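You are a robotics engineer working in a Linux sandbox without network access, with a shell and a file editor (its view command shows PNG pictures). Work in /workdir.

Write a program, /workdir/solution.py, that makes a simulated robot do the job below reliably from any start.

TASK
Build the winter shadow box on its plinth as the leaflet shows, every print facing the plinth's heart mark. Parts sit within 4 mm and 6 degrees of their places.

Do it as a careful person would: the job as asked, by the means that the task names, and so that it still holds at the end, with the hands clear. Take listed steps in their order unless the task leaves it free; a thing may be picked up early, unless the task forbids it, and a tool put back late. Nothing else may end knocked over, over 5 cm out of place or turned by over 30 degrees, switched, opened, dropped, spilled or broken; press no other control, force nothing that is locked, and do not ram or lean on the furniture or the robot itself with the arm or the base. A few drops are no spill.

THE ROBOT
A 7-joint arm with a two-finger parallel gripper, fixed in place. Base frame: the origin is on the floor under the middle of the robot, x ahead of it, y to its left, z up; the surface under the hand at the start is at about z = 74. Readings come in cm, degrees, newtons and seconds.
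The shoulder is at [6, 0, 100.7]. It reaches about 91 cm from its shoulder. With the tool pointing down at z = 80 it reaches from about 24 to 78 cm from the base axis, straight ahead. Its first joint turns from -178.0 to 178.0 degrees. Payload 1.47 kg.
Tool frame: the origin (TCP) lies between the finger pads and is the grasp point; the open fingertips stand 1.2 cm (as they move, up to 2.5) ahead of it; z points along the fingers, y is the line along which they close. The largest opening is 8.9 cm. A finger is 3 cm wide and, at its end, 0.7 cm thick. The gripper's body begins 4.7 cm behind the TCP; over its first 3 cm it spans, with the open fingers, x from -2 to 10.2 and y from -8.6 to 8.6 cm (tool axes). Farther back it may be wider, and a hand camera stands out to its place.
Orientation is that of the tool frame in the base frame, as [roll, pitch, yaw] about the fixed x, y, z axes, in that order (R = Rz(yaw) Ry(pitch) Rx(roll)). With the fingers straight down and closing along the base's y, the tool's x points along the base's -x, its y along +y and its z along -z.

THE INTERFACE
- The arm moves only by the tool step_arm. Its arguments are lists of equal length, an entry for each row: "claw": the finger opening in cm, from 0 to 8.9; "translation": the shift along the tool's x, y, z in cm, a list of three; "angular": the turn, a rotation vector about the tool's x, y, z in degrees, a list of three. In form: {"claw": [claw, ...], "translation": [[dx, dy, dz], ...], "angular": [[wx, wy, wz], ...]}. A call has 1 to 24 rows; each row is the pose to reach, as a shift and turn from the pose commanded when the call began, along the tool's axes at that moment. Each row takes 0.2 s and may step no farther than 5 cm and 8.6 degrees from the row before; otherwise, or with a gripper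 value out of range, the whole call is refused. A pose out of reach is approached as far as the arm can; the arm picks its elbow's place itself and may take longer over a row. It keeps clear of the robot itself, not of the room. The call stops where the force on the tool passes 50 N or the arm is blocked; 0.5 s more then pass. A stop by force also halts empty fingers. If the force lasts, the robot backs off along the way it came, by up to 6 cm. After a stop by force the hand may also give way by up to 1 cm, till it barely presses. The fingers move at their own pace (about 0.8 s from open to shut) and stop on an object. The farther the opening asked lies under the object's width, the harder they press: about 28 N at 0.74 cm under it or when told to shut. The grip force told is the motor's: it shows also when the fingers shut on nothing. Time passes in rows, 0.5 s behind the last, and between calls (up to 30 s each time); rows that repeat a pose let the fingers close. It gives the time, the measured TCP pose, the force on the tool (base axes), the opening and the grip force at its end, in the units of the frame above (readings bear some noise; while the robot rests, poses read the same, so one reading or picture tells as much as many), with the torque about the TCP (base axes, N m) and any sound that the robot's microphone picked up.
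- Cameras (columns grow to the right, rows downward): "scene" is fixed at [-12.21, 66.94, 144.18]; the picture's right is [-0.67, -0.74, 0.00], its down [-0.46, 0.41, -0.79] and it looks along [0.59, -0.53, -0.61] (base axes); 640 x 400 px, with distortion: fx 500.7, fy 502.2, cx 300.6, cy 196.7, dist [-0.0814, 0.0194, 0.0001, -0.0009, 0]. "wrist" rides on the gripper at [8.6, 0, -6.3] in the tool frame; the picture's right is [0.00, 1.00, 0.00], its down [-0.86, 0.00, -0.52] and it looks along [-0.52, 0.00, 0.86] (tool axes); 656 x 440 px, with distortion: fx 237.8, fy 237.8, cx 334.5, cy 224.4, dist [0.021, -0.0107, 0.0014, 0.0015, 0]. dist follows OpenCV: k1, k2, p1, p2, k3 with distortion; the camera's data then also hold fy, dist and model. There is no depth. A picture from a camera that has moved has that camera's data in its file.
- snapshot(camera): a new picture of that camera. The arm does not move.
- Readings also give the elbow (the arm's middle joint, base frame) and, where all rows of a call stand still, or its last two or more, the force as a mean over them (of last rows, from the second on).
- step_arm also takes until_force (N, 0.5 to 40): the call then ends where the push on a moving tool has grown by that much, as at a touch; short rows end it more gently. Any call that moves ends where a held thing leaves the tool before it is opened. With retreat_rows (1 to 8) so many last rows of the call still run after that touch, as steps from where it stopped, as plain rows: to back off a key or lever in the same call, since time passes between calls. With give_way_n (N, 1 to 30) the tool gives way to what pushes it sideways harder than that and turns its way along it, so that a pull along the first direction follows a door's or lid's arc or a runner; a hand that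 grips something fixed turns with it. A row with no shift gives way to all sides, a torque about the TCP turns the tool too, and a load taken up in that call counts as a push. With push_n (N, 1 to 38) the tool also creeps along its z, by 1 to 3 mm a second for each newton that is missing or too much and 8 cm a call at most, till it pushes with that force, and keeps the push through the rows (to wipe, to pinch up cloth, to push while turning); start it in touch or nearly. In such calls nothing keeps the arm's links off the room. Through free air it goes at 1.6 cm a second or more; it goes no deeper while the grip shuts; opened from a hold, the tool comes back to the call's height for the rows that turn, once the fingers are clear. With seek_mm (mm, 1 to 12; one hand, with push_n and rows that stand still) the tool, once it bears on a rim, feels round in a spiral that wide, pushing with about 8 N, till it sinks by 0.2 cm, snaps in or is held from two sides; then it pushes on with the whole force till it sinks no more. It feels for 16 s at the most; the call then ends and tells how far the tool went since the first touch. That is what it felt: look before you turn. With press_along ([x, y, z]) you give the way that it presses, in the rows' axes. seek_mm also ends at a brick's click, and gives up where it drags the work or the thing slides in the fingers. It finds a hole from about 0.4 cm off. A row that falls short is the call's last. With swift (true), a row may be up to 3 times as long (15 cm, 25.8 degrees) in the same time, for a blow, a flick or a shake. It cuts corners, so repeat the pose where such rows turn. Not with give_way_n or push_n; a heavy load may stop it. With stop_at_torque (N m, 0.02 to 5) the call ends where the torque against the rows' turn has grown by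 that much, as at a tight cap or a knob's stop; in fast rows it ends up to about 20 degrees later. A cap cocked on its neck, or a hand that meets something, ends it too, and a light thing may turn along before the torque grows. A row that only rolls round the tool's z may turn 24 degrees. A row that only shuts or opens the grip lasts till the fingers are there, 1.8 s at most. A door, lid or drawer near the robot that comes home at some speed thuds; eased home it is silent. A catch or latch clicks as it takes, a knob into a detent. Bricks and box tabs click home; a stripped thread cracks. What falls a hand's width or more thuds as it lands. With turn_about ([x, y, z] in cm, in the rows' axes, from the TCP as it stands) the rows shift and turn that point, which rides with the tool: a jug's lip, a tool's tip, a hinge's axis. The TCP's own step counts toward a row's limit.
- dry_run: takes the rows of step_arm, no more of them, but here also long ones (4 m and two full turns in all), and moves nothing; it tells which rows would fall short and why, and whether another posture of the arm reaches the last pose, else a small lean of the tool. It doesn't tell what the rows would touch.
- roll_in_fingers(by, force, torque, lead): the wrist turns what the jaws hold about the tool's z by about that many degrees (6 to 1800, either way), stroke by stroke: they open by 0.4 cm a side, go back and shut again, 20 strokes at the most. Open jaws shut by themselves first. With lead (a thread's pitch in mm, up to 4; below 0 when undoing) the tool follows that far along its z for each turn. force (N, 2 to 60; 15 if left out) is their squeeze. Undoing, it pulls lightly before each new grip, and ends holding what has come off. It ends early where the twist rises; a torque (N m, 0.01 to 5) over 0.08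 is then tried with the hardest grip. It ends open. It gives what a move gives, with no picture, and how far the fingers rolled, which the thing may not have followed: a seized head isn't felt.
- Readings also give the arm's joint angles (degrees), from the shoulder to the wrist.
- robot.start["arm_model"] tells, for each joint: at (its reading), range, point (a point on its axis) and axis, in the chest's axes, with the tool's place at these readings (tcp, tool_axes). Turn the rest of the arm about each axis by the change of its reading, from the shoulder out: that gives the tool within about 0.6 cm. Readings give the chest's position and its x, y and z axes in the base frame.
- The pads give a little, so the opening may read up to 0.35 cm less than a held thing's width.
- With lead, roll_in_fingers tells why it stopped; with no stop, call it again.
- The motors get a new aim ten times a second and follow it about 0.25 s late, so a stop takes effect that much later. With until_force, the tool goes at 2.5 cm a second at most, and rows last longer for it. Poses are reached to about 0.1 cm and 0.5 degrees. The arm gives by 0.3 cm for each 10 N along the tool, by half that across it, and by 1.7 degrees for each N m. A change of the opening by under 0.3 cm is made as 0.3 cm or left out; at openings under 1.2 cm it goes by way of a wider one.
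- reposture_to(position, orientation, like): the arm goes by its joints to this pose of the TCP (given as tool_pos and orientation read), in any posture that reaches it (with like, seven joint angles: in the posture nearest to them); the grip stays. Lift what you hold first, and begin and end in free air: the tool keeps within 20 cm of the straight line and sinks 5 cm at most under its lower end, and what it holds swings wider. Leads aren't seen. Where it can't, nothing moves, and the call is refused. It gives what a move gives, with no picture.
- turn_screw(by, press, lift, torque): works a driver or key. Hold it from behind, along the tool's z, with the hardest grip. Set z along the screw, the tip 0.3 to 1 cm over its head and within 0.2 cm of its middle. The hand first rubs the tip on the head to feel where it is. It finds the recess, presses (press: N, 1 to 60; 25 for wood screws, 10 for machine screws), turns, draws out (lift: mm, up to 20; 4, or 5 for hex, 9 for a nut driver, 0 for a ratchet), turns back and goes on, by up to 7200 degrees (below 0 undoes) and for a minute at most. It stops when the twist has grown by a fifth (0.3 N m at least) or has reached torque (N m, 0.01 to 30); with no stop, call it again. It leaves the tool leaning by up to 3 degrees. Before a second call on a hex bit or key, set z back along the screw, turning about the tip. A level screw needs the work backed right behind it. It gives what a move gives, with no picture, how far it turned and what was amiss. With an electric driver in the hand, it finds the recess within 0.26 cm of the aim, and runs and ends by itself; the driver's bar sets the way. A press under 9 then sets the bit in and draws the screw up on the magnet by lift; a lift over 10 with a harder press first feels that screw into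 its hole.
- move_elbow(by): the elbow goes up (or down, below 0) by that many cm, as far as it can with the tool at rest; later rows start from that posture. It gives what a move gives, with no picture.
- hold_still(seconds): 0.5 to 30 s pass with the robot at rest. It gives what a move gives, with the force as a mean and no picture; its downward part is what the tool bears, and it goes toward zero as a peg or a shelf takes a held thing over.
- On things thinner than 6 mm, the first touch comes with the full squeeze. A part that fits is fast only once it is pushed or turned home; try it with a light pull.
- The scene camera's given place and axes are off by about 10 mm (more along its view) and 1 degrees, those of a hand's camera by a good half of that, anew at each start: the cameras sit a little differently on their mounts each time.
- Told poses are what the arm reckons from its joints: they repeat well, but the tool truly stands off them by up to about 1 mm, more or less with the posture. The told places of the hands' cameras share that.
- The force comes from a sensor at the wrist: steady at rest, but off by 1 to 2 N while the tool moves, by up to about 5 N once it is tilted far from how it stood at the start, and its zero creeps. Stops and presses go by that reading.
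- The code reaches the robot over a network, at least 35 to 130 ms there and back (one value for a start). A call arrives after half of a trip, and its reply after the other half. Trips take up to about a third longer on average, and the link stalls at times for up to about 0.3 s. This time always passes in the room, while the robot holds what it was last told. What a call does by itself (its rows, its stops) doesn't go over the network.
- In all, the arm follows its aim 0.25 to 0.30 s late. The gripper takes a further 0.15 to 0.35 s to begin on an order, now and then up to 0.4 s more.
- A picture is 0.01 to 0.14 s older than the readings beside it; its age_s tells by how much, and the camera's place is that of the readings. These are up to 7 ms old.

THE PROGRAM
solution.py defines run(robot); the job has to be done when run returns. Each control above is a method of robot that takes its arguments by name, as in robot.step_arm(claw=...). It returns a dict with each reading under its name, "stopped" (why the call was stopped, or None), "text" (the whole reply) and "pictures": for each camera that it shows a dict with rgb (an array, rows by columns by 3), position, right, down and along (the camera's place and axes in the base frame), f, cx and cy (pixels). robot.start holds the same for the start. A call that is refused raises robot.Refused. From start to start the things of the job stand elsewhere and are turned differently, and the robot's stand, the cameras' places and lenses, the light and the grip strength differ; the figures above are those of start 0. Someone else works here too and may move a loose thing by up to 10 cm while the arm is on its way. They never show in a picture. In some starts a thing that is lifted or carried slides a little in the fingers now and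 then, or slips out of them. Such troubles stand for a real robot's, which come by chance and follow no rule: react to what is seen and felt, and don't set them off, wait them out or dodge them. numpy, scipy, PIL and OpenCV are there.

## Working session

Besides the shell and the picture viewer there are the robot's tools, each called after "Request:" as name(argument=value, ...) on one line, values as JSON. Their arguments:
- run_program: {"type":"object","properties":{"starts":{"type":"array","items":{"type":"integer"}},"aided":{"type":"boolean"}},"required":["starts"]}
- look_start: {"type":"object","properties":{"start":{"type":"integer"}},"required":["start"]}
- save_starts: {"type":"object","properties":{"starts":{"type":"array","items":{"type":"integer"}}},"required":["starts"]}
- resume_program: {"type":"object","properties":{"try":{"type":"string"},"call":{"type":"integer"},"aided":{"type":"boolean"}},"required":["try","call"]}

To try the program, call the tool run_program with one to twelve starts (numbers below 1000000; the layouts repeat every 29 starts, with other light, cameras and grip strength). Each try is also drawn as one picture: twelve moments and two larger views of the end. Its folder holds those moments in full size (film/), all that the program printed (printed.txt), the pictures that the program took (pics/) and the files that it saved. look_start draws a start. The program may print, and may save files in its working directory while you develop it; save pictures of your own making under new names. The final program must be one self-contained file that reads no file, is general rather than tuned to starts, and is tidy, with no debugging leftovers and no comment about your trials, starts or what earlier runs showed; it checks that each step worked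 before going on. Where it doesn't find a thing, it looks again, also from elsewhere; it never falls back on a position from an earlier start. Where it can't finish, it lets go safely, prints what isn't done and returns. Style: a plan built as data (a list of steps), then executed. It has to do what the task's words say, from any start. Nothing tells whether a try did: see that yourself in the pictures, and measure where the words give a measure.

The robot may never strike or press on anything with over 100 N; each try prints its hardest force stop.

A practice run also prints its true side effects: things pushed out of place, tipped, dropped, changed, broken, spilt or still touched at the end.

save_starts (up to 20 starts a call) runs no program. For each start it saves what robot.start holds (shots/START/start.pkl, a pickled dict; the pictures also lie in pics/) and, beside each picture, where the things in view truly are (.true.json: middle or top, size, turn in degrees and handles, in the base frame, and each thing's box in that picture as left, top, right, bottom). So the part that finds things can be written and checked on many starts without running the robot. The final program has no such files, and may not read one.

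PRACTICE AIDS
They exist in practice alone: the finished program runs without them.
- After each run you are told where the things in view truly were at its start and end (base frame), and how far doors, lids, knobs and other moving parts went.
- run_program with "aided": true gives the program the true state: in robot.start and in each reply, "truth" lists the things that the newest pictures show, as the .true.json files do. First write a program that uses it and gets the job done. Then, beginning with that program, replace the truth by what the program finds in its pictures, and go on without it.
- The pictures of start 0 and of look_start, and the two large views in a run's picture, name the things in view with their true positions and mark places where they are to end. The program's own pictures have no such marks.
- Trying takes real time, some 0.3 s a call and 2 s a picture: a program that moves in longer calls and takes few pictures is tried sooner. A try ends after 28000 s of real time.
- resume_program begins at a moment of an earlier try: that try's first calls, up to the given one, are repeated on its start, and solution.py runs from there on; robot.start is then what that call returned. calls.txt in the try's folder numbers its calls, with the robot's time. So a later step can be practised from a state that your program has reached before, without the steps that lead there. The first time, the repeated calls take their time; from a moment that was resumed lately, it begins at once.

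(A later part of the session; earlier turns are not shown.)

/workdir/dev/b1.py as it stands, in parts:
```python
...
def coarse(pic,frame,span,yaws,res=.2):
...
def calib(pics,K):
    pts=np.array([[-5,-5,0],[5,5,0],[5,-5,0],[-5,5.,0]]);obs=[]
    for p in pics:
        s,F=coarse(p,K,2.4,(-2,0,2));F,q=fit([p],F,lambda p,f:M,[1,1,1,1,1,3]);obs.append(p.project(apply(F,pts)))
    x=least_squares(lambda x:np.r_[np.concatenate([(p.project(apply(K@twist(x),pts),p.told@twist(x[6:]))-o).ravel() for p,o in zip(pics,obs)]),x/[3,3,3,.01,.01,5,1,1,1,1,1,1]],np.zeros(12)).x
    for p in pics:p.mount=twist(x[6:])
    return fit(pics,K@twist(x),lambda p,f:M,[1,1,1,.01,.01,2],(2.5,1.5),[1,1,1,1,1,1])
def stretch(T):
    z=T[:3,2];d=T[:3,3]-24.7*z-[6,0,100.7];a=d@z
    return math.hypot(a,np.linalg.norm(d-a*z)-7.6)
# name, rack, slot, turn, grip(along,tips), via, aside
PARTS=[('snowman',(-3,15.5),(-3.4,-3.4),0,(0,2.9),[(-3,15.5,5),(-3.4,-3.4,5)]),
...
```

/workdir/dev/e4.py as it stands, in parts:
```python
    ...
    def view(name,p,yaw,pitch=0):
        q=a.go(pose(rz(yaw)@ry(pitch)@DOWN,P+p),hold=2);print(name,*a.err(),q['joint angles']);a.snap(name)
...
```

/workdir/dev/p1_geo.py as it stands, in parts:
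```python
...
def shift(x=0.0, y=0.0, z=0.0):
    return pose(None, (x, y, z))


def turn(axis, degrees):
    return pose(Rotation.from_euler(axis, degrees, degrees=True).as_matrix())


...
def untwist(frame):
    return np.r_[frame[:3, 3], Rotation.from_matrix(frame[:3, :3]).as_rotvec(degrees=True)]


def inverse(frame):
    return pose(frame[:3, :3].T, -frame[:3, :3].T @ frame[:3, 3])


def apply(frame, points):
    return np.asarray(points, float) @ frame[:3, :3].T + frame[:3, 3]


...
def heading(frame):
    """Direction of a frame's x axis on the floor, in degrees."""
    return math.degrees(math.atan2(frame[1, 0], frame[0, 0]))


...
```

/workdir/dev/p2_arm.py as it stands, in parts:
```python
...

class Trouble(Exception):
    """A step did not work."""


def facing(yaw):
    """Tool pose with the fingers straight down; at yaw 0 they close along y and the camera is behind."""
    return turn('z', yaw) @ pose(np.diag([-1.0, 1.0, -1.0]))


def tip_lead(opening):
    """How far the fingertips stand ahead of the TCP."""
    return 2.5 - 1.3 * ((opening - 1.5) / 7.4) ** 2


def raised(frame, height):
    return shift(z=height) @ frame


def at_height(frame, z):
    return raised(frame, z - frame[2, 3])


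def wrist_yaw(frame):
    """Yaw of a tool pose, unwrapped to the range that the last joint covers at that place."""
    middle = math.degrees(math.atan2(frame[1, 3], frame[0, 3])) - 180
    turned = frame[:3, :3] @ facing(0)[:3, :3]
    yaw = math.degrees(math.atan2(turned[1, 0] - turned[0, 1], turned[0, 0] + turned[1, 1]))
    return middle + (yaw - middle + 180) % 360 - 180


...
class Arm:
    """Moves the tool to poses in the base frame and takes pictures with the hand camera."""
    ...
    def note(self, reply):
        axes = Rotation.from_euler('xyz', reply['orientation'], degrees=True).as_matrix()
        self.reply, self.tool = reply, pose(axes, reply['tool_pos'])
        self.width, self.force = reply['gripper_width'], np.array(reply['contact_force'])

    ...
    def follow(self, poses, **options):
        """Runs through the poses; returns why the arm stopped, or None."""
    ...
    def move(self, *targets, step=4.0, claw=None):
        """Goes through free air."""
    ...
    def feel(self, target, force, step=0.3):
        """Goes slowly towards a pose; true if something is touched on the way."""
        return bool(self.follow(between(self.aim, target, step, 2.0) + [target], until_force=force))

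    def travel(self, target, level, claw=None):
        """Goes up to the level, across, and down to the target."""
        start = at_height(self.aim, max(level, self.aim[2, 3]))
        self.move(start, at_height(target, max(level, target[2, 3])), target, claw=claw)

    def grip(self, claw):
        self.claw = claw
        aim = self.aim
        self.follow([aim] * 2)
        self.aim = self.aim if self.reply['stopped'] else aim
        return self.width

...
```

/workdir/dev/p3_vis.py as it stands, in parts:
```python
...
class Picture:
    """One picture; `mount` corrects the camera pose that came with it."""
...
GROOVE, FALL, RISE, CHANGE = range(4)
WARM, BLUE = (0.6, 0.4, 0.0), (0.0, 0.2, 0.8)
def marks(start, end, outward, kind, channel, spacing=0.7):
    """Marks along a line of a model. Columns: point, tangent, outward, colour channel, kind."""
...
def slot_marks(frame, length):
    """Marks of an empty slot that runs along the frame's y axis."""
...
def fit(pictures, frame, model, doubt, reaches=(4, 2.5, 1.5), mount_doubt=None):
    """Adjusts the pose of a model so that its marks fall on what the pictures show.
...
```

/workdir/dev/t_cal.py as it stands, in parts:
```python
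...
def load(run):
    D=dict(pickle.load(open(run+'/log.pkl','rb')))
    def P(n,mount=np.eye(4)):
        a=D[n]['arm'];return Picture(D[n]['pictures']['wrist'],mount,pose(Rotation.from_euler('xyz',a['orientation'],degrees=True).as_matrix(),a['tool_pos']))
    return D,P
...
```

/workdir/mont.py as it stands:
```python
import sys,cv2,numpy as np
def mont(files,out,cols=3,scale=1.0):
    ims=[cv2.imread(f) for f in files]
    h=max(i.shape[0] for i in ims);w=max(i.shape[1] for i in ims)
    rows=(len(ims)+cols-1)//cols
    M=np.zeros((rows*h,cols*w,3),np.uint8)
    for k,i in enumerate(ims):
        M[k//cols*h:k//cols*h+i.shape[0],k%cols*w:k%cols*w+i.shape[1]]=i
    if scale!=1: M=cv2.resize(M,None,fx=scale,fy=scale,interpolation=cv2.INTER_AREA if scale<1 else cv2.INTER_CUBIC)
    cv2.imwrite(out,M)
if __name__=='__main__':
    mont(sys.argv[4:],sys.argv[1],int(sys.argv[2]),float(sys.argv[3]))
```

```bash
cd /workdir
python3 - <<'E'
s=open('dev/p2_arm.py').read()
s=s.replace('''    def grip(self, claw):''','''    def touch(self, target, force=3.0, step=0.15):
        """Goes towards a pose until it meets something twice at the same place; true if it does."""
        met = None
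        for _ in range(6):
            if not self.feel(target, force, step):
                return False
            if met is not None and np.linalg.norm(self.tool[:3, 3] - met) < 0.12:
                break
            met = self.tool[:3, 3]
        return True

    def straighten(self, target):
        """Goes to a pose in free air by the joints, to arrive with the elbow straight above the arm."""
        bearing = math.degrees(math.atan2(target[1, 3], target[0, 3] - SHOULDER[0]))
        self.note(self.robot.reposture_to(
            position=target[:3, 3].tolist(), like=[bearing, 0, 0, 110, 0, 70, bearing - 180 - wrist_yaw(target)],
            orientation=Rotation.from_matrix(target[:3, :3]).as_euler('xyz', degrees=True).tolist()))
        self.aim = self.tool if self.reply['stopped'] else target

    def grip(self, claw):''')
s=s.replace('''class Trouble(''','''SHOULDER = np.array([6.0, 0.0, 100.7])


class Trouble(''')
open('dev/p2_arm.py','w').write(s)
s=open('dev/b1.py').read()
head=s[:s.index('# name, rack')]
body='''
PARTS=[('snowman',(-3,15.5),(-3.4,-3.4),0,(0,2.2),1.6,.7,[(-3,15.5,6),(-2.7,-3.4,6)]),
('fir tree',(-3,23.5),(-3.4,3.4),0,(0,2.2),1.6,.7,[(-3,23.5,6),(-2.7,3.4,6)]),
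('village panel',(2.5,19.5),(-1.4,0),0,(-.3,2.3),1.6,.7,[(2.5,19.5,6),(-.7,0,6)]),
('snowy hills panel',(7,19.5),(.6,0),0,(2.1,4.0),.9,.7,[(7,19.5,6),(1.3,0,6)]),
'tl',
('night sky panel',(15.5,19.5),(5.6,0),0,(0,6.6),2,.8,[(15.5,19.5,1.5),(15.5,6,4.5),(6.4,0,4.5)]),
('side wall',(10.5,-19.5),(0,6.75),-90,(0,7.2),2,-.8,[(10.5,-19.5,12),(0,7.55,12)]),
('side wall',(15.5,-19.5),(0,-6.75),-90,(0,7.2),2,.8,[(15.5,-19.5,12),(0,-7.55,12)]),
('window frame',(11.3,19.5),(-5.6,0),0,(0,6.8),2.4,-.8,[(11.3,19.5,2),(-6.8,19.5,5),(-6.8,0,4.5)]),
'lid',
('heart topper',(-8.5,23.5),(0,2.4),0,(0,2.0),1.6,.58,[(-8.5,23.5,15),(0,2.4,15)]),
('round topper',(-8.5,15.5),(0,-2.4),0,(0,2.0),1.6,.58,[(-8.5,15.5,15),(-5,-2.4,15),(0,-2.4,15)])]
def run(robot):
    log=[];out=open('out.txt','w')
    def say(*a): print(*a,file=out,flush=True)
    try: job(robot,log,say)
    except Trouble as e: print('TROUBLE',e,log[-1][0])
    finally: pickle.dump(log,open('log.pkl','wb'))
def job(robot,log,say):
    a=Arm(robot)
    def snap(name):
        r=robot.snapshot(camera='wrist');r['arm']={k:v for k,v in a.reply.items() if k not in('pictures','truth')};log.append((name,r))
        return Picture(r['pictures']['wrist'],a.mount,a.tool)
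    def tr(name,near):
        c=[t for t in log[-1][1]['truth'] if name in t['name']]
        return min(c,key=lambda t:np.linalg.norm(np.array(t['centre'])-near)) if c else None
    def held(name):
        t=tr(name,a.tool[:3,3])
        return (apply(inverse(a.tool),t['centre']),t['tilt']) if t else (np.zeros(3),-1)
    a.straighten(shift(40,22,104)@facing(-90))
    s,K=coarse(snap('top'),shift(42,20,77),35,range(0,360,4));pics=[]
    for k,(x,y,z,yaw,pit) in enumerate([(0,0,15,-90,0),(0,-5,15,-90,25),(7,0,15,-90,0),(0,0,8,-90,0),(0,0,14,-180,0),(0,5,15,-270,25),(0,0,14,-270,0),(0,0,8,-270,0)]):
        a.travel(K@shift(x,y,z)@facing(yaw)@turn('y',pit),91);pics.append(snap('p%d'%k))
    K,q=calib(pics,K);a.mount=pics[0].mount;say('K',untwist(K),q,untwist(a.mount));log.append(('K',dict(K=K,mount=a.mount,truth=[])))
    def search(T,rim,name,need=.55):
        a.feel(raised(T,rim-1.6),3,.15);hs=[a.tool[2,3]-T[2,3]-rim]
        for rad in (.12,.22,.35,.5):
            if hs[-1]<-need: break
            z=a.aim[2,3]-T[2,3]
            a.follow([shift(*(np.array([math.cos(k*.785)*min(.2,rad,.05*k),math.sin(k*.785)*min(rad,.07*k)])),z)@T for k in range(1,17)]+[raised(T,z)]*2,push_n=4,press_along=(T[:3,:3].T@[0,0,-1]).tolist())
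            hs.append(a.tool[2,3]-T[2,3]-rim)
        say('  seat',round(rim,2),np.array(hs),a.tool[:3,3]-T[:3,3],a.force)
        if len(hs)>2 or hs[-1]>-need: print(name,'seat',np.array(hs))
    def carry(name,Ts,w):
        snap(name+'_grip');h0=held(name);t0=a.reply['time']
        try:
            a.move(raised(a.aim,2.2),step=.6);a.move(*Ts,step=3)
        except Trouble as e:
            a.grip(0);snap(name+'_lost');t=tr(name,a.tool[:3,3]);print(name,'LOST',str(e)[15:60],round(a.reply['time']-t0,1),apply(inverse(K),a.tool[:3,3]),t and (apply(inverse(K),t['centre']),t['tilt'],t['yaw']));raise
        snap(name+'_hover');h1=held(name);say(name,w,a.width,h0,h1)
        if np.linalg.norm(h0[0]-h1[0])>.2 or abs(h1[1]-h0[1])>1 or abs(a.width-w)>.1: print(name,'SLID',h1[0]-h0[0],h1[1],w,a.width)
    level=93;host=K
    for part in PARTS:
      try:
        a.travel(K@shift(0,0,max(18,level-77+2))@facing(-90),level);a.straighten(a.aim)
        if part=='tl':
          for attempt in range(3):
            a.travel(K@shift(0,0,24)@facing(-140),level);snap('tl_far');t=tr('tea light',0)
            if not t or t['tilt']>5: raise Trouble('tl skipped')
            c=t['centre'];G=shift(z=1.6+tip_lead(3.7));yaw=-90 if abs(c[1]-K[1,3])<7 else -180
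            a.travel(shift(c[0],c[1],88)@facing(yaw),level,5.5);snap('tl_pre');c2=tr('tea light',0)['centre']
            if np.linalg.norm(np.subtract(c,c2))>.3: print('tl MOVED1',np.subtract(c2,c));continue
            T=shift(c2[0],c2[1],75)@G@facing(yaw);a.move(raised(T,4));a.feel(T,8,.5);w=a.grip(2.9)
            if w<3.3: snap('tl_miss');t=tr('tea light',0);print('tl MOVED2',t and np.subtract(t['centre'],c));continue
            T=K@shift(3.2,0,-1.2)@G@facing(-180)
            carry('tea light',[at_height(a.aim,91),at_height(T,91),raised(T,3.5)],w);a.touch(raised(T,-1));say('  tl',a.tool[2,3]-T[2,3]);a.grip(5);a.move(at_height(a.aim,level));snap('tl_done');say(tr('tea light',0));break
          continue
        if part=='lid':
          for attempt in range(3):
            a.travel(K@shift(0,-18,20)@facing(-90),level,4);snap('lid_far');t=tr('lid',0);c=t['centre']
            yaw=(t['yaw']+225)%180-225
            G=shift(z=1.5+tip_lead(1.8))
            a.travel(shift(c[0],c[1],88)@facing(yaw),level);snap('lid_pre');t=tr('lid',0);c2=t['centre']
            if np.linalg.norm(np.subtract(c,c2))>.3: print('lid MOVED1',np.subtract(c2,c));continue
            T=shift(c2[0],c2[1],c2[2]-1.4+(.15 if t['tilt'] else 0))@G@facing(yaw);a.move(raised(T,4));a.feel(T,6,.4);snap('lid_low');t=tr('lid',0)
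            if not t or np.linalg.norm(np.subtract(c,t['centre']))>.3: print('lid MOVED2',t and np.subtract(t['centre'],c));continue
            w=a.grip(0);say('  j',a.reply['joint angles'])
            T=K@shift(0,0,8.1)@G@facing(-90)
            carry('lid',[at_height(a.aim,93),at_height(T,93),raised(T,3.0)],w);a.touch(raised(T,-1));say('  lid',a.tool[2,3]-T[2,3]);a.grip(3.5);a.move(at_height(a.aim,96));p=snap('lid_done');say(tr('lid',0))
            t=tr('lid',0);host=shift(*t['centre'])@shift(z=1.4)@turn('z',heading(K))
            LM=np.vstack([slot_marks(shift(0,v),1.35) for v in(-2.4,2.4)]+[marks((s*.9,-4.4,0),(s*.9,4.4,0),(s,0,0),RISE,BLUE) for s in(-1,1)]+[marks((-.8,-4.5,0),(.8,-4.5,0),(0,-1,0),RISE,BLUE,.3)])
            host2,q=fit([p],host,lambda p,f:LM,[1,1,.02,.01,.01,2]);say('host',untwist(inverse(K)@host),untwist(inverse(K)@host2),q);host=host2;level=97;break
          continue
        name,rack,slot,ang,(al,tips),pre,aside,via=part
        if 'topper' in name and host is K: continue
        src=K@shift(*rack,-1.7);dst=host@shift(*slot,-1.3)@turn('z',ang)
        for lean in range(0,41,4):
            G=shift(0,al,tips)@turn('x',lean)@shift(z=2.45)@facing(-90)
            if max(stretch(src@G),stretch(at_height(src@G,level)),stretch(K@shift(*via[0])@G))<62.3: break
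        a.travel(at_height(src@G,89.5 if tips<6 else 91),level,pre);snap(name+'_pre');t=tr(name,a.tool[:3,3]);say(name,'lean',lean,t and (apply(inverse(src),t['centre']),t['tilt']))
        if t and (t['tilt'] or np.linalg.norm(apply(inverse(src),t['centre'])[:2])>.3): print(name,'OFF',apply(inverse(src),t['centre']),t['tilt'])
        a.move(raised(src@G,4.8),step=1)
        if a.feel(src@G,5,.4): print(name,'touched at',a.tool[2,3]-(src@G)[2,3])
        w=a.grip(0)
        tip=turn('y',-5 if 'frame' in name else 0)
        B=dst@shift(aside)@tip@G
        carry(name,[K@shift(*v)@turn('z',ang if k else 0)@G for k,v in enumerate(via)]+[raised(B,4.3)],w)
        a.touch(raised(B,.3));rim=a.tool[2,3]-B[2,3];snap(name+'_rim');T=dst@tip@G
        a.move(raised(B,rim+.35),raised(T,rim+.35),step=.3);search(T,rim,name)
        if 'frame' in name:
            a.move(raised(dst@turn('y',-3)@G,a.tool[2,3]-T[2,3]),step=.1);a.grip(.8);a.move(dst@G,step=.15);a.grip(0)
        a.grip(1.2);a.move(raised(a.aim,4),step=1);a.move(at_height(a.aim,max(level,a.aim[2,3])));snap(name+'_done');t=tr(name,a.tool[:3,3]);say('  end',t and (apply(inverse(dst),t['centre']),t['tilt']),a.reply['joint angles'][2])
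        if t and (t['tilt']>1 or np.linalg.norm(apply(inverse(dst),t['centre'])-[0,0,t['size'][2]/2])>.3): print(name,'BAD',apply(inverse(dst),t['centre']),t['tilt'])
      except Trouble as e:
        print('T',log[-1][0],str(e)[:50])
    a.travel(K@shift(-8,0,24)@facing(-40),99);snap('end')
'''
open('dev/b2.py','w').write(head+body)
E
cat dev/p1_geo.py dev/p2_arm.py dev/p3_vis.py dev/b2.py > solution.py; python3 -c "import solution"
```

```text
(no output)
```

Request:
run_program(starts=[0,1,2,3,6,11,22,26], aided=true)

```text
start 0: the program ran to its end; ended at 442 s after 266 calls; force stops 0; side effects: none; picture: runs/012_start0/film.png
truly, at the start (base frame, cm): night sky panel middle [51.7, 36.5, 80.5], turned -90.0 degrees; snowy hills panel middle [43.2, 36.5, 78.9], turned -90.0 degrees; village panel middle [38.7, 36.5, 78.7], turned -90.0 degrees; fir tree middle [33.2, 40.5, 78.2], turned -90.0 degrees; snowman middle [33.2, 32.5, 78.0], turned -90.0 degrees; side wall middle [46.7, -2.5, 80.5], turned -90.0 degrees; side wall middle [51.7, -2.5, 80.5], turned -90.0 degrees; window frame middle [47.5, 36.5, 80.5], turned -90.0 degrees; heart topper middle [27.7, 40.5, 77.8], turned -90.0 degrees; round topper middle [27.7, 32.5, 77.8], turned -90.0 degrees; battery tea light middle [48.3, 12.3, 77.3], turned 78.0 degrees; shadow box lid middle [34.2, -6.6, 76.4], turned 38.0 degrees; shadow box kit board middle [39.2, 17.0, 75.3], turned -90.0 degrees; slotted plinth middle [36.2, 17.0, 76.0], turned -90.0 degrees; shadow box leaflet middle [69.2, 24.5, 87.3], turned -93.0 degrees; yellow t-shirt middle [61.4, 58.3, 77.7], its own corners (two of the hem, then the upper outer ends) [[62.8, 53.4, 74.5], [56.8, 55.2, 74.6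], [52.7, 58.1, 74.5], [62.7, 61.8, 74.6]], the middle of its top edge [56.8, 56.5, 79.1], 18% lying open
truly, at the end (base frame, cm): village panel middle [34.8, 16.9, 79.1], turned -90.0 degrees; fir tree middle [32.8, 20.4, 78.6], turned -90.0 degrees; snowman middle [32.8, 13.5, 78.4], turned -89.0 degrees; side wall middle [36.2, 23.7, 80.9], turned -180.0 degrees; side wall middle [36.2, 10.2, 80.9], turned -180.0 degrees; window frame middle [30.6, 16.9, 80.9], turned -90.0 degrees; heart topper middle [36.2, 19.4, 89.1], turned -90.0 degrees; round topper middle [36.2, 14.6, 89.1], turned -90.0 degrees; shadow box lid middle [36.2, 17.0, 86.5], turned 90.0 degrees; slotted plinth middle [36.2, 17.0, 76.0], turned -90.0 degrees; shadow box kit board middle [39.2, 17.0, 75.3], turned -90.0 degrees; shadow box leaflet middle [69.2, 24.5, 87.3], turned -93.0 degrees
snowman SLID [ 0.01 -0.04  0.32] 0 0.33 0.33
snowy hills panel touched at 0.6472007192066371
side wall SLID [-0.1   0.02  0.36] 0 0.28 0.28
window frame SLID [0.   0.03 0.01] 5 0.28 0.28

start 1: the program ran to its end; ended at 438 s after 265 calls; force stops 0; side effects: none; picture: runs/012_start1/film.png
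truly, at the start (base frame, cm): night sky panel middle [51.7, 46.5, 80.5], turned -90.0 degrees; snowy hills panel middle [43.2, 46.5, 78.9], turned -90.0 degrees; village panel middle [38.7, 46.5, 78.7], turned -90.0 degrees; fir tree middle [33.2, 50.5, 78.2], turned -90.0 degrees; snowman middle [33.2, 42.5, 78.0], turned -90.0 degrees; side wall middle [46.7, 7.5, 80.5], turned -90.0 degrees; side wall middle [51.7, 7.5, 80.5], turned -90.0 degrees; window frame middle [47.5, 46.5, 80.5], turned -90.0 degrees; heart topper middle [27.7, 50.5, 77.8], turned -90.0 degrees; round topper middle [27.7, 42.5, 77.8], turned -90.0 degrees; battery tea light middle [46.6, 24.3, 77.3], turned 171.0 degrees; shadow box lid middle [33.2, 7.5, 76.4], turned -90.0 degrees; slotted plinth middle [36.2, 27.0, 76.0], turned -90.0 degrees; shadow box kit board middle [39.2, 27.0, 75.3], turned -90.0 degrees; shadow box leaflet middle [69.4, 28.4, 87.3], turned -85.0 degrees
truly, at the end (base frame, cm): fir tree middle [32.7, 30.4, 78.6], turned -90.0 degrees; snowman middle [32.8, 23.5, 78.4], turned -89.0 degrees; side wall middle [36.1, 33.7, 80.9], turned -180.0 degrees; side wall middle [36.2, 20.2, 80.9], turned -180.0 degrees; window frame middle [30.5, 27.0, 80.9], turned -90.0 degrees; heart topper middle [36.1, 29.4, 89.1], turned -89.0 degrees; round topper middle [36.2, 24.6, 89.1], turned -89.0 degrees; shadow box lid middle [36.2, 27.0, 86.5], turned -89.0 degrees; slotted plinth middle [36.1, 27.0, 76.0], turned -90.0 degrees; shadow box kit board middle [39.2, 27.0, 75.3], turned -90.0 degrees; shadow box leaflet middle [69.4, 28.4, 87.3], turned -85.0 degrees
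snowy hills panel touched at 0.528500242412477
window frame OFF [-0.12 -0.09  5.11] 3
window frame SLID [-0.01 -0.02 -0.01] 5 0.28 0.28

start 2: the program ran to its end; ended at 438 s after 265 calls; force stops 0; side effects: none; picture: runs/012_start2/film.png
truly, at the start (base frame, cm): night sky panel middle [56.7, 31.5, 80.5], turned -90.0 degrees; snowy hills panel middle [48.2, 31.5, 78.9], turned -90.0 degrees; village panel middle [43.7, 31.5, 78.7], turned -90.0 degrees; fir tree middle [38.2, 35.5, 78.2], turned -90.0 degrees; snowman middle [38.2, 27.5, 78.0], turned -90.0 degrees; side wall middle [51.7, -7.5, 80.5], turned -90.0 degrees; side wall middle [56.7, -7.5, 80.5], turned -90.0 degrees; window frame middle [52.5, 31.5, 80.5], turned -90.0 degrees; heart topper middle [32.7, 35.5, 77.8], turned -90.0 degrees; round topper middle [32.7, 27.5, 77.8], turned -90.0 degrees; battery tea light middle [57.2, 11.1, 77.3], turned 126.0 degrees; shadow box lid middle [40.0, -7.4, 76.4], turned 30.0 degrees; slotted plinth middle [41.2, 12.0, 76.0], turned -90.0 degrees; shadow box kit board middle [44.2, 12.0, 75.3], turned -90.0 degrees; shadow box leaflet middle [75.9, 9.4, 87.3], turned -96.0 degrees
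truly, at the end (base frame, cm): fir tree middle [37.8, 15.4, 78.6], turned -91.0 degrees; snowman middle [37.8, 8.6, 78.4], turned -90.0 degrees; side wall middle [41.3, 18.8, 80.9], turned 180.0 degrees; side wall middle [41.2, 5.2, 80.9], turned 180.0 degrees; window frame middle [35.6, 12.0, 80.9], turned -90.0 degrees; heart topper middle [41.3, 14.5, 89.1], turned -91.0 degrees; round topper middle [41.2, 9.7, 89.1], turned -91.0 degrees; shadow box lid middle [41.3, 12.1, 86.5], turned 90.0 degrees; slotted plinth middle [41.2, 12.0, 76.0], turned -90.0 degrees; shadow box kit board middle [44.2, 12.0, 75.3], turned -90.0 degrees
snowy hills panel touched at 0.6376959872130499
window frame OFF [-0.38  0.06  5.3 ] 3
window frame SLID [-0.03  0.06 -0.01] 5 0.28 0.28

start 3: the program ran to its end; ended at 464 s after 269 calls; force stops 0; side effects: none; picture: runs/012_start3/film.png
truly, at the start (base frame, cm): night sky panel middle [51.7, 41.5, 80.5], turned -90.0 degrees; snowy hills panel middle [43.2, 41.5, 78.9], turned -90.0 degrees; village panel middle [38.7, 41.5, 78.7], turned -90.0 degrees; fir tree middle [33.2, 45.5, 78.2], turned -90.0 degrees; snowman middle [33.2, 37.5, 78.0], turned -90.0 degrees; side wall middle [46.7, 2.5, 80.5], turned -90.0 degrees; side wall middle [51.7, 2.5, 80.5], turned -90.0 degrees; window frame middle [47.5, 41.5, 80.5], turned -90.0 degrees; heart topper middle [27.7, 45.5, 77.8], turned -90.0 degrees; round topper middle [27.7, 37.5, 77.8], turned -90.0 degrees; battery tea light middle [51.1, 20.2, 77.3], turned 60.0 degrees; shadow box lid middle [35.6, 0.8, 76.4], turned -56.0 degrees
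truly, at the end (base frame, cm): fir tree middle [32.8, 25.4, 78.6], turned -90.0 degrees; snowman middle [32.8, 18.5, 78.4], turned -90.0 degrees; side wall middle [36.2, 28.7, 80.9], turned -180.0 degrees; side wall middle [36.3, 15.2, 80.9], turned -180.0 degrees; window frame middle [30.6, 21.9, 80.9], turned -90.0 degrees; heart topper middle [36.3, 24.5, 89.1], turned -90.0 degrees; round topper middle [36.3, 19.7, 89.1], turned -89.0 degrees; shadow box lid middle [36.3, 22.1, 86.6], turned -90.0 degrees; slotted plinth middle [36.2, 22.0, 76.0], turned -90.0 degrees; shadow box kit board middle [39.2, 22.0, 75.3], turned -90.0 degrees; shadow box leaflet middle [66.0, 23.0, 87.3], turned -91.0 degrees
snowy hills panel touched at 0.6619249947498531
window frame OFF [-0.15 -0.05  5.29] 3
window frame SLID [ 0.05 -0.01  0.01] 5 0.29 0.29

start 6: the program ran to its end; ended at 437 s after 264 calls; force stops 0; side effects: none; picture: runs/012_start6/film.png
truly, at the start (base frame, cm): night sky panel middle [61.7, 46.5, 80.5], turned -90.0 degrees; snowy hills panel middle [53.2, 46.5, 78.9], turned -90.0 degrees; village panel middle [48.7, 46.5, 78.7], turned -90.0 degrees; fir tree middle [43.2, 50.5, 78.2], turned -90.0 degrees; snowman middle [43.2, 42.5, 78.0], turned -90.0 degrees; side wall middle [56.7, 7.5, 80.5], turned -90.0 degrees; side wall middle [61.7, 7.5, 80.5], turned -90.0 degrees; window frame middle [57.5, 46.5, 80.5], turned -90.0 degrees; heart topper middle [37.7, 50.5, 77.8], turned -90.0 degrees; round topper middle [37.7, 42.5, 77.8], turned -90.0 degrees; battery tea light middle [57.8, 22.4, 77.3], turned -146.0 degrees; shadow box lid middle [40.9, -0.6, 76.2], turned -166.0 degrees; folded teal t-shirt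 middle [68.2, -13.4, 77.0], turned -89.0 degrees; folded teal t-shirt middle [68.8, -12.8, 75.0], turned -91.0 degrees; slotted plinth middle [46.2, 27.0, 76.0], turned -90.0 degrees
truly, at the end (base frame, cm): fir tree middle [42.8, 30.4, 78.6], turned -90.0 degrees; side wall middle [46.2, 33.7, 80.9], turned -180.0 degrees; side wall middle [46.2, 20.2, 80.9], turned -180.0 degrees; window frame middle [40.6, 27.0, 80.9], turned -90.0 degrees; heart topper middle [46.2, 29.4, 89.1], turned -90.0 degrees; round topper middle [46.2, 24.6, 89.1], turned -90.0 degrees; shadow box lid middle [46.2, 27.0, 86.5], turned -90.0 degrees; slotted plinth middle [46.2, 27.0, 76.0], turned -90.0 degrees; shadow box kit board middle [49.2, 27.0, 75.3], turned -90.0 degrees
snowy hills panel touched at 0.6557551917518651
window frame OFF [-0.17 -0.08  5.24] 3
window frame SLID [-0.02 -0.06  0.04] 5 0.29 0.29
window frame BAD [ 0.1  -0.05  5.24] 2

start 11: the program ran to its end; ended at 444 s after 266 calls; force stops 0; side effects: none; picture: runs/012_start11/film.png
truly, at the start (base frame, cm): night sky panel middle [61.7, 51.5, 80.5], turned -90.0 degrees; snowy hills panel middle [53.2, 51.5, 78.9], turned -90.0 degrees; village panel middle [48.7, 51.5, 78.7], turned -90.0 degrees; fir tree middle [43.2, 55.5, 78.2], turned -90.0 degrees; snowman middle [43.2, 47.5, 78.0], turned -90.0 degrees; side wall middle [56.7, 12.5, 80.5], turned -90.0 degrees; side wall middle [61.7, 12.5, 80.5], turned -90.0 degrees; window frame middle [57.5, 51.5, 80.5], turned -90.0 degrees; heart topper middle [37.7, 55.5, 77.8], turned -90.0 degrees; round topper middle [37.7, 47.5, 77.8], turned -90.0 degrees; battery tea light middle [62.1, 35.0, 77.3], turned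 45.0 degrees; shadow box lid middle [41.4, 6.8, 76.4], turned -84.0 degrees; slotted plinth middle [46.2, 32.0, 76.0], turned -90.0 degrees; shadow box kit board middle [49.2, 32.0, 75.3], turned -90.0 degrees
truly, at the end (base frame, cm): village panel middle [44.8, 32.0, 79.1], turned -90.0 degrees; fir tree middle [42.8, 35.4, 78.6], turned -90.0 degrees; snowman middle [42.8, 28.6, 78.4], turned -90.0 degrees; side wall middle [46.2, 38.8, 80.9], turned 180.0 degrees; side wall middle [46.2, 25.3, 80.9], turned 180.0 degrees; window frame middle [40.6, 32.1, 80.9], turned -90.0 degrees; heart topper middle [46.3, 34.4, 89.1], turned -90.0 degrees; round topper middle [46.3, 29.6, 89.1], turned -90.0 degrees; shadow box lid middle [46.3, 32.1, 86.5], turned -90.0 degrees; slotted plinth middle [46.2, 32.0, 76.0], turned -90.0 degrees; shadow box kit board middle [49.2, 32.0, 75.3], turned -90.0 degrees
snowy hills panel touched at 0.7640386493466025
window frame OFF [-0.25  0.18  5.21] 3
window frame SLID [-0.03 -0.02 -0.03] 5 0.29 0.29
window frame seat [ 0.05 -0.02 -0.56]

start 22: the program ran to its end; ended at 433 s after 267 calls; force stops 0; side effects: none; picture: runs/012_start22/film.png
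truly, at the start (base frame, cm): night sky panel middle [51.7, 36.5, 80.5], turned -90.0 degrees; snowy hills panel middle [43.2, 36.5, 78.9], turned -90.0 degrees; village panel middle [38.7, 36.5, 78.7], turned -90.0 degrees; fir tree middle [33.2, 40.5, 78.2], turned -90.0 degrees; snowman middle [33.2, 32.5, 78.0], turned -90.0 degrees; side wall middle [46.7, -2.5, 80.5], turned -90.0 degrees; side wall middle [51.7, -2.5, 80.5], turned -90.0 degrees; window frame middle [47.5, 36.5, 80.5], turned -90.0 degrees; heart topper middle [27.7, 40.5, 77.8], turned -90.0 degrees; round topper middle [27.7, 32.5, 77.8], turned -90.0 degrees; battery tea light middle [40.1, -7.2, 77.3], turned 64.0 degrees; shadow box lid middle [27.7, -4.9, 76.3], turned 99.0 degrees; slotted plinth middle [36.2, 17.0, 76.0], turned -90.0 degrees; shadow box kit board middle [39.2, 17.0, 75.3], turned -90.0 degrees
truly, at the end (base frame, cm): fir tree middle [32.7, 20.4, 78.6], turned -90.0 degrees; snowman middle [32.8, 13.6, 78.4], turned -90.0 degrees; side wall middle [36.2, 23.8, 80.9], turned 180.0 degrees; side wall middle [36.1, 10.2, 80.9], turned 180.0 degrees; window frame middle [30.5, 17.0, 80.9], turned -90.0 degrees; heart topper middle [36.2, 19.4, 89.1], turned -90.0 degrees; round topper middle [36.2, 14.6, 89.1], turned -90.0 degrees; shadow box lid middle [36.2, 17.0, 86.5], turned 90.0 degrees; slotted plinth middle [36.2, 17.0, 76.0], turned -90.0 degrees; shadow box kit board middle [39.2, 17.0, 75.3], turned -90.0 degrees
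snowy hills panel touched at 0.6269770223751152
window frame OFF [-0.22 -0.02  5.21] 3
window frame SLID [ 0.12 -0.03 -0.02] 5 0.27 0.27

start 26: the program ran to its end; ended at 450 s after 275 calls; force stops 0; side effects: none; picture: runs/012_start26/film.png
truly, at the start (base frame, cm): night sky panel middle [66.7, 41.5, 80.5], turned -90.0 degrees; snowy hills panel middle [58.2, 41.5, 78.9], turned -90.0 degrees; village panel middle [53.7, 41.5, 78.7], turned -90.0 degrees; fir tree middle [48.2, 45.5, 78.2], turned -90.0 degrees; snowman middle [48.2, 37.5, 78.0], turned -90.0 degrees; side wall middle [61.7, 2.5, 80.5], turned -90.0 degrees; side wall middle [66.7, 2.5, 80.5], turned -90.0 degrees; window frame middle [62.5, 41.5, 80.5], turned -90.0 degrees; heart topper middle [42.7, 45.5, 77.8], turned -90.0 degrees; round topper middle [42.7, 37.5, 77.8], turned -90.0 degrees; battery tea light middle [63.3, 31.1, 77.3], turned 41.0 degrees; shadow box lid middle [42.4, 1.3, 76.4], turned 95.0 degrees; slotted plinth middle [51.2, 22.0, 76.0], turned -90.0 degrees; shadow box kit board middle [54.2, 22.0, 75.3], turned -90.0 degrees
truly, at the end (base frame, cm): snowy hills panel middle [51.8, 22.1, 79.3], turned -90.0 degrees; village panel middle [49.8, 22.0, 79.1], turned -90.0 degrees; fir tree middle [47.7, 25.5, 78.6], turned -90.0 degrees; snowman middle [47.8, 18.6, 78.4], turned -90.0 degrees; side wall middle [51.2, 28.8, 80.9], turned -180.0 degrees; side wall middle [51.2, 15.3, 80.9], turned -180.0 degrees; window frame middle [45.5, 22.0, 80.9], turned -90.0 degrees; heart topper middle [51.1, 24.4, 89.1], turned -90.0 degrees; round topper middle [51.1, 19.6, 89.1], turned -90.0 degrees; battery tea light middle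 [63.3, 30.9, 77.3], turned 41.0 degrees; shadow box lid middle [51.1, 22.0, 86.5], turned 90.0 degrees; slotted plinth middle [51.1, 22.0, 76.0], turned -90.0 degrees; shadow box kit board middle [54.2, 22.0, 75.3], turned -90.0 degrees
snowy hills panel touched at 0.6139878119665809
tl MOVED2 [0. 0. 0.]
tl MOVED2 [0. 0. 0.]
tl MOVED2 [ 0.  -0.2  0. ]
window frame OFF [-0.39  0.02  5.2 ] 5
window frame SLID [-0.01  0.02  0.03] 5 0.28 0.28
```

```bash
cd /workdir
cat > dev/moved.py <<'E'
import pickle,sys,numpy as np
for run in sys.argv[1:]:
    L=pickle.load(open(run+'/log.pkl','rb'));last={};o=[]
    for n,r in L:
        for t in r.get('truth',[]):
            k=t['name']
            if 'panel' in k or 'wall' in k or 'topper' in k or k in('fir tree','snowman','window frame','folded teal t-shirt'): continue
            if k in last and np.linalg.norm(np.subtract(t['centre'],last[k][1]))>.35 and not n.endswith(('hover','done')) and not last[k][0].endswith('hover'): o.append((k,last[k][0],n,np.subtract(t['centre'],last[k][1]).round(1).tolist()))
            last[k]=(n,t['centre'])
    print(run,o)
E
python3 dev/moved.py runs/01[0-2]*; grep -h "^  tl\|^  lid\|^  j\|^K" runs/012*/out.txt | cut -c1-120 | paste - - - - ; python3 mont.py v/a.png 3 0.9 shots/15/pics/000_wrist.png shots/18/pics/000_scene.png shots/20/pics/000_wrist.png shots/5/pics/000_wrist.png shots/34/pics/000_wrist.png shots/15/pics/000_scene.png
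```

```text
runs/010_start0 []
runs/011_start0 [('battery tea light', 'tl_pre', 'tea light_grip', [1.5, 9.7, 0.0])]
runs/011_start1 []
runs/011_start11 []
runs/012_start0 []
runs/012_start1 []
runs/012_start11 []
runs/012_start2 []
runs/012_start22 []
runs/012_start26 []
runs/012_start3 []
runs/012_start6 []
K [36.21 16.99 76.95  0.    0.    0.02] 0.9819915254237288 [-0.93 -0.13  1.11  0.08  0.6   0.07]	  tl -0.13656553611046718	  j [22.2, -15.9, -40.2, 164.7, -21.7, 29.1, -35.8]	  lid 0.02046934380628329
K [36.14 27.02 77.09 -0.    0.    0.35] 0.9904661016949152 [-0.33  0.36  0.24 -0.23  0.96 -0.5 ]	  tl -0.2674622663430881	  j [34.2, -15.2, -21.7, 166.3, -11.2, 28.6, -66.9]	  lid -0.05035894902411542
K [46.19 31.96 76.99  0.01  0.   -0.18] 1.0 [-0.11  0.43 -1.91  0.15 -0.13 -0.26]	  tl -0.1527538814885503	  j [24.5, -0.1, -13.7, 151.4, -0.3, 28.7, -84.8]	  lid 0.004401812389460247
K [41.22 11.97 76.9   0.    0.   -0.19] 0.9978813559322034 [-0.33  0.19 -1.14 -0.52 -0.13  0.2 ]	  tl -0.07741764316799049	  j [10.1, -2.2, -22.7, 153.8, -1.7, 28.3, -41.2]	  lid 0.05968493563851496
K [36.18 17.04 76.99  0.    0.   -0.13] 0.9957627118644068 [ 0.6  -0.04  0.33 -0.48  0.24 -0.68]	  tl -0.1765924907131904	  j [25.4, -40.6, -54.0, 174.9, -49.7, 43.5, -79.2]	  lid 0.32055482091215026
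K [51.21 22.07 77.    0.    0.    0.07] 0.9957627118644068 [ 0.23  0.02  0.35 -0.34  0.28  0.43]	  j [10.6, 0.6, -8.5, 150.6, 0.1, 28.9, -92.8]	  lid 0.010984428306898053	K [36.22 22.01 76.91  0.    0.    0.22] 0.9851694915254238 [ 0.33  0.28  0.97 -0.59  0.31  0.15]
  tl -0.02140575443448256	  j [37.4, -14.5, -40.1, 163.5, -19.7, 28.9, -108.3]	  lid 0.1557375842622406	K [46.2  27.06 76.96  0.    0.    0.09] 1.0 [ 0.26  0.44 -0.27  0.22  0.37 -0.39]
  tl 1.0546072871025416	  j [8.0, -1.9, -9.2, 153.7, 0.1, 28.1, -15.2]	  lid 0.33170865090450263	
```

View /workdir/v/a.png

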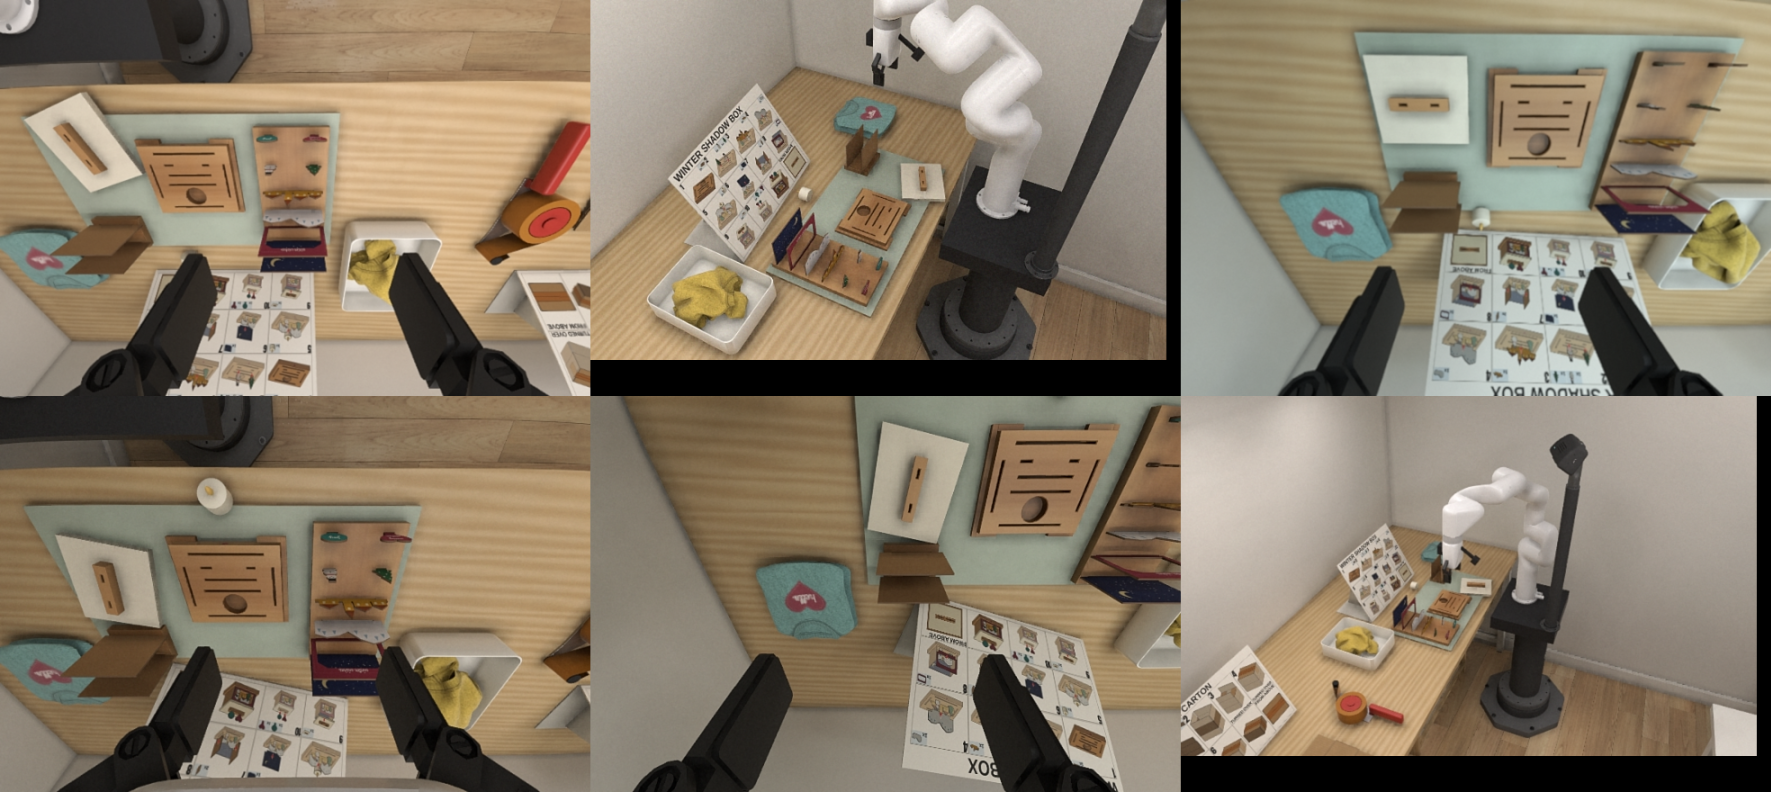

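```bash
cd /workdir
python3 - <<'E'
s=open('dev/b2.py').read()
s=s[:s.index("    def search(T,rim")]+'''
    a.travel(K@shift(4,0,22)@facing(-90),93);a.straighten(a.aim)
    for k,(u,v) in enumerate([(4,2),(14,-10),(2,-20),(-8,-6)]):
        a.travel(K@shift(u,v,22)@facing(-90),93);snap('s%d'%k)
    T={t['name']:t for n,r in log for t in r['truth']}
    for name,tag in(('battery tea light','t'),('shadow box lid','l')):
        c=apply(inverse(K),T[name]['centre'])
        for k,(du,dv) in enumerate([(-11,3),(0,13),(9,3)]):
            a.travel(K@shift(max(-10,min(17,c[0]+du)),c[1]+dv-8.6,15)@facing(-90),92);snap(tag+str(k))
    a.travel(K@shift(-6,19.5,17)@facing(-90),93);snap('r0')
    a.travel(K@shift(3,17,17)@facing(-90),93);snap('r1')
    a.travel(K@shift(3,-19,17)@facing(-90),93);snap('w0')
'''
open('dev/b3.py','w').write(s)
E
cat dev/p1_geo.py dev/p2_arm.py dev/p3_vis.py dev/b3.py > solution.py; python3 -c "import solution"
```

```text
(no output)
```

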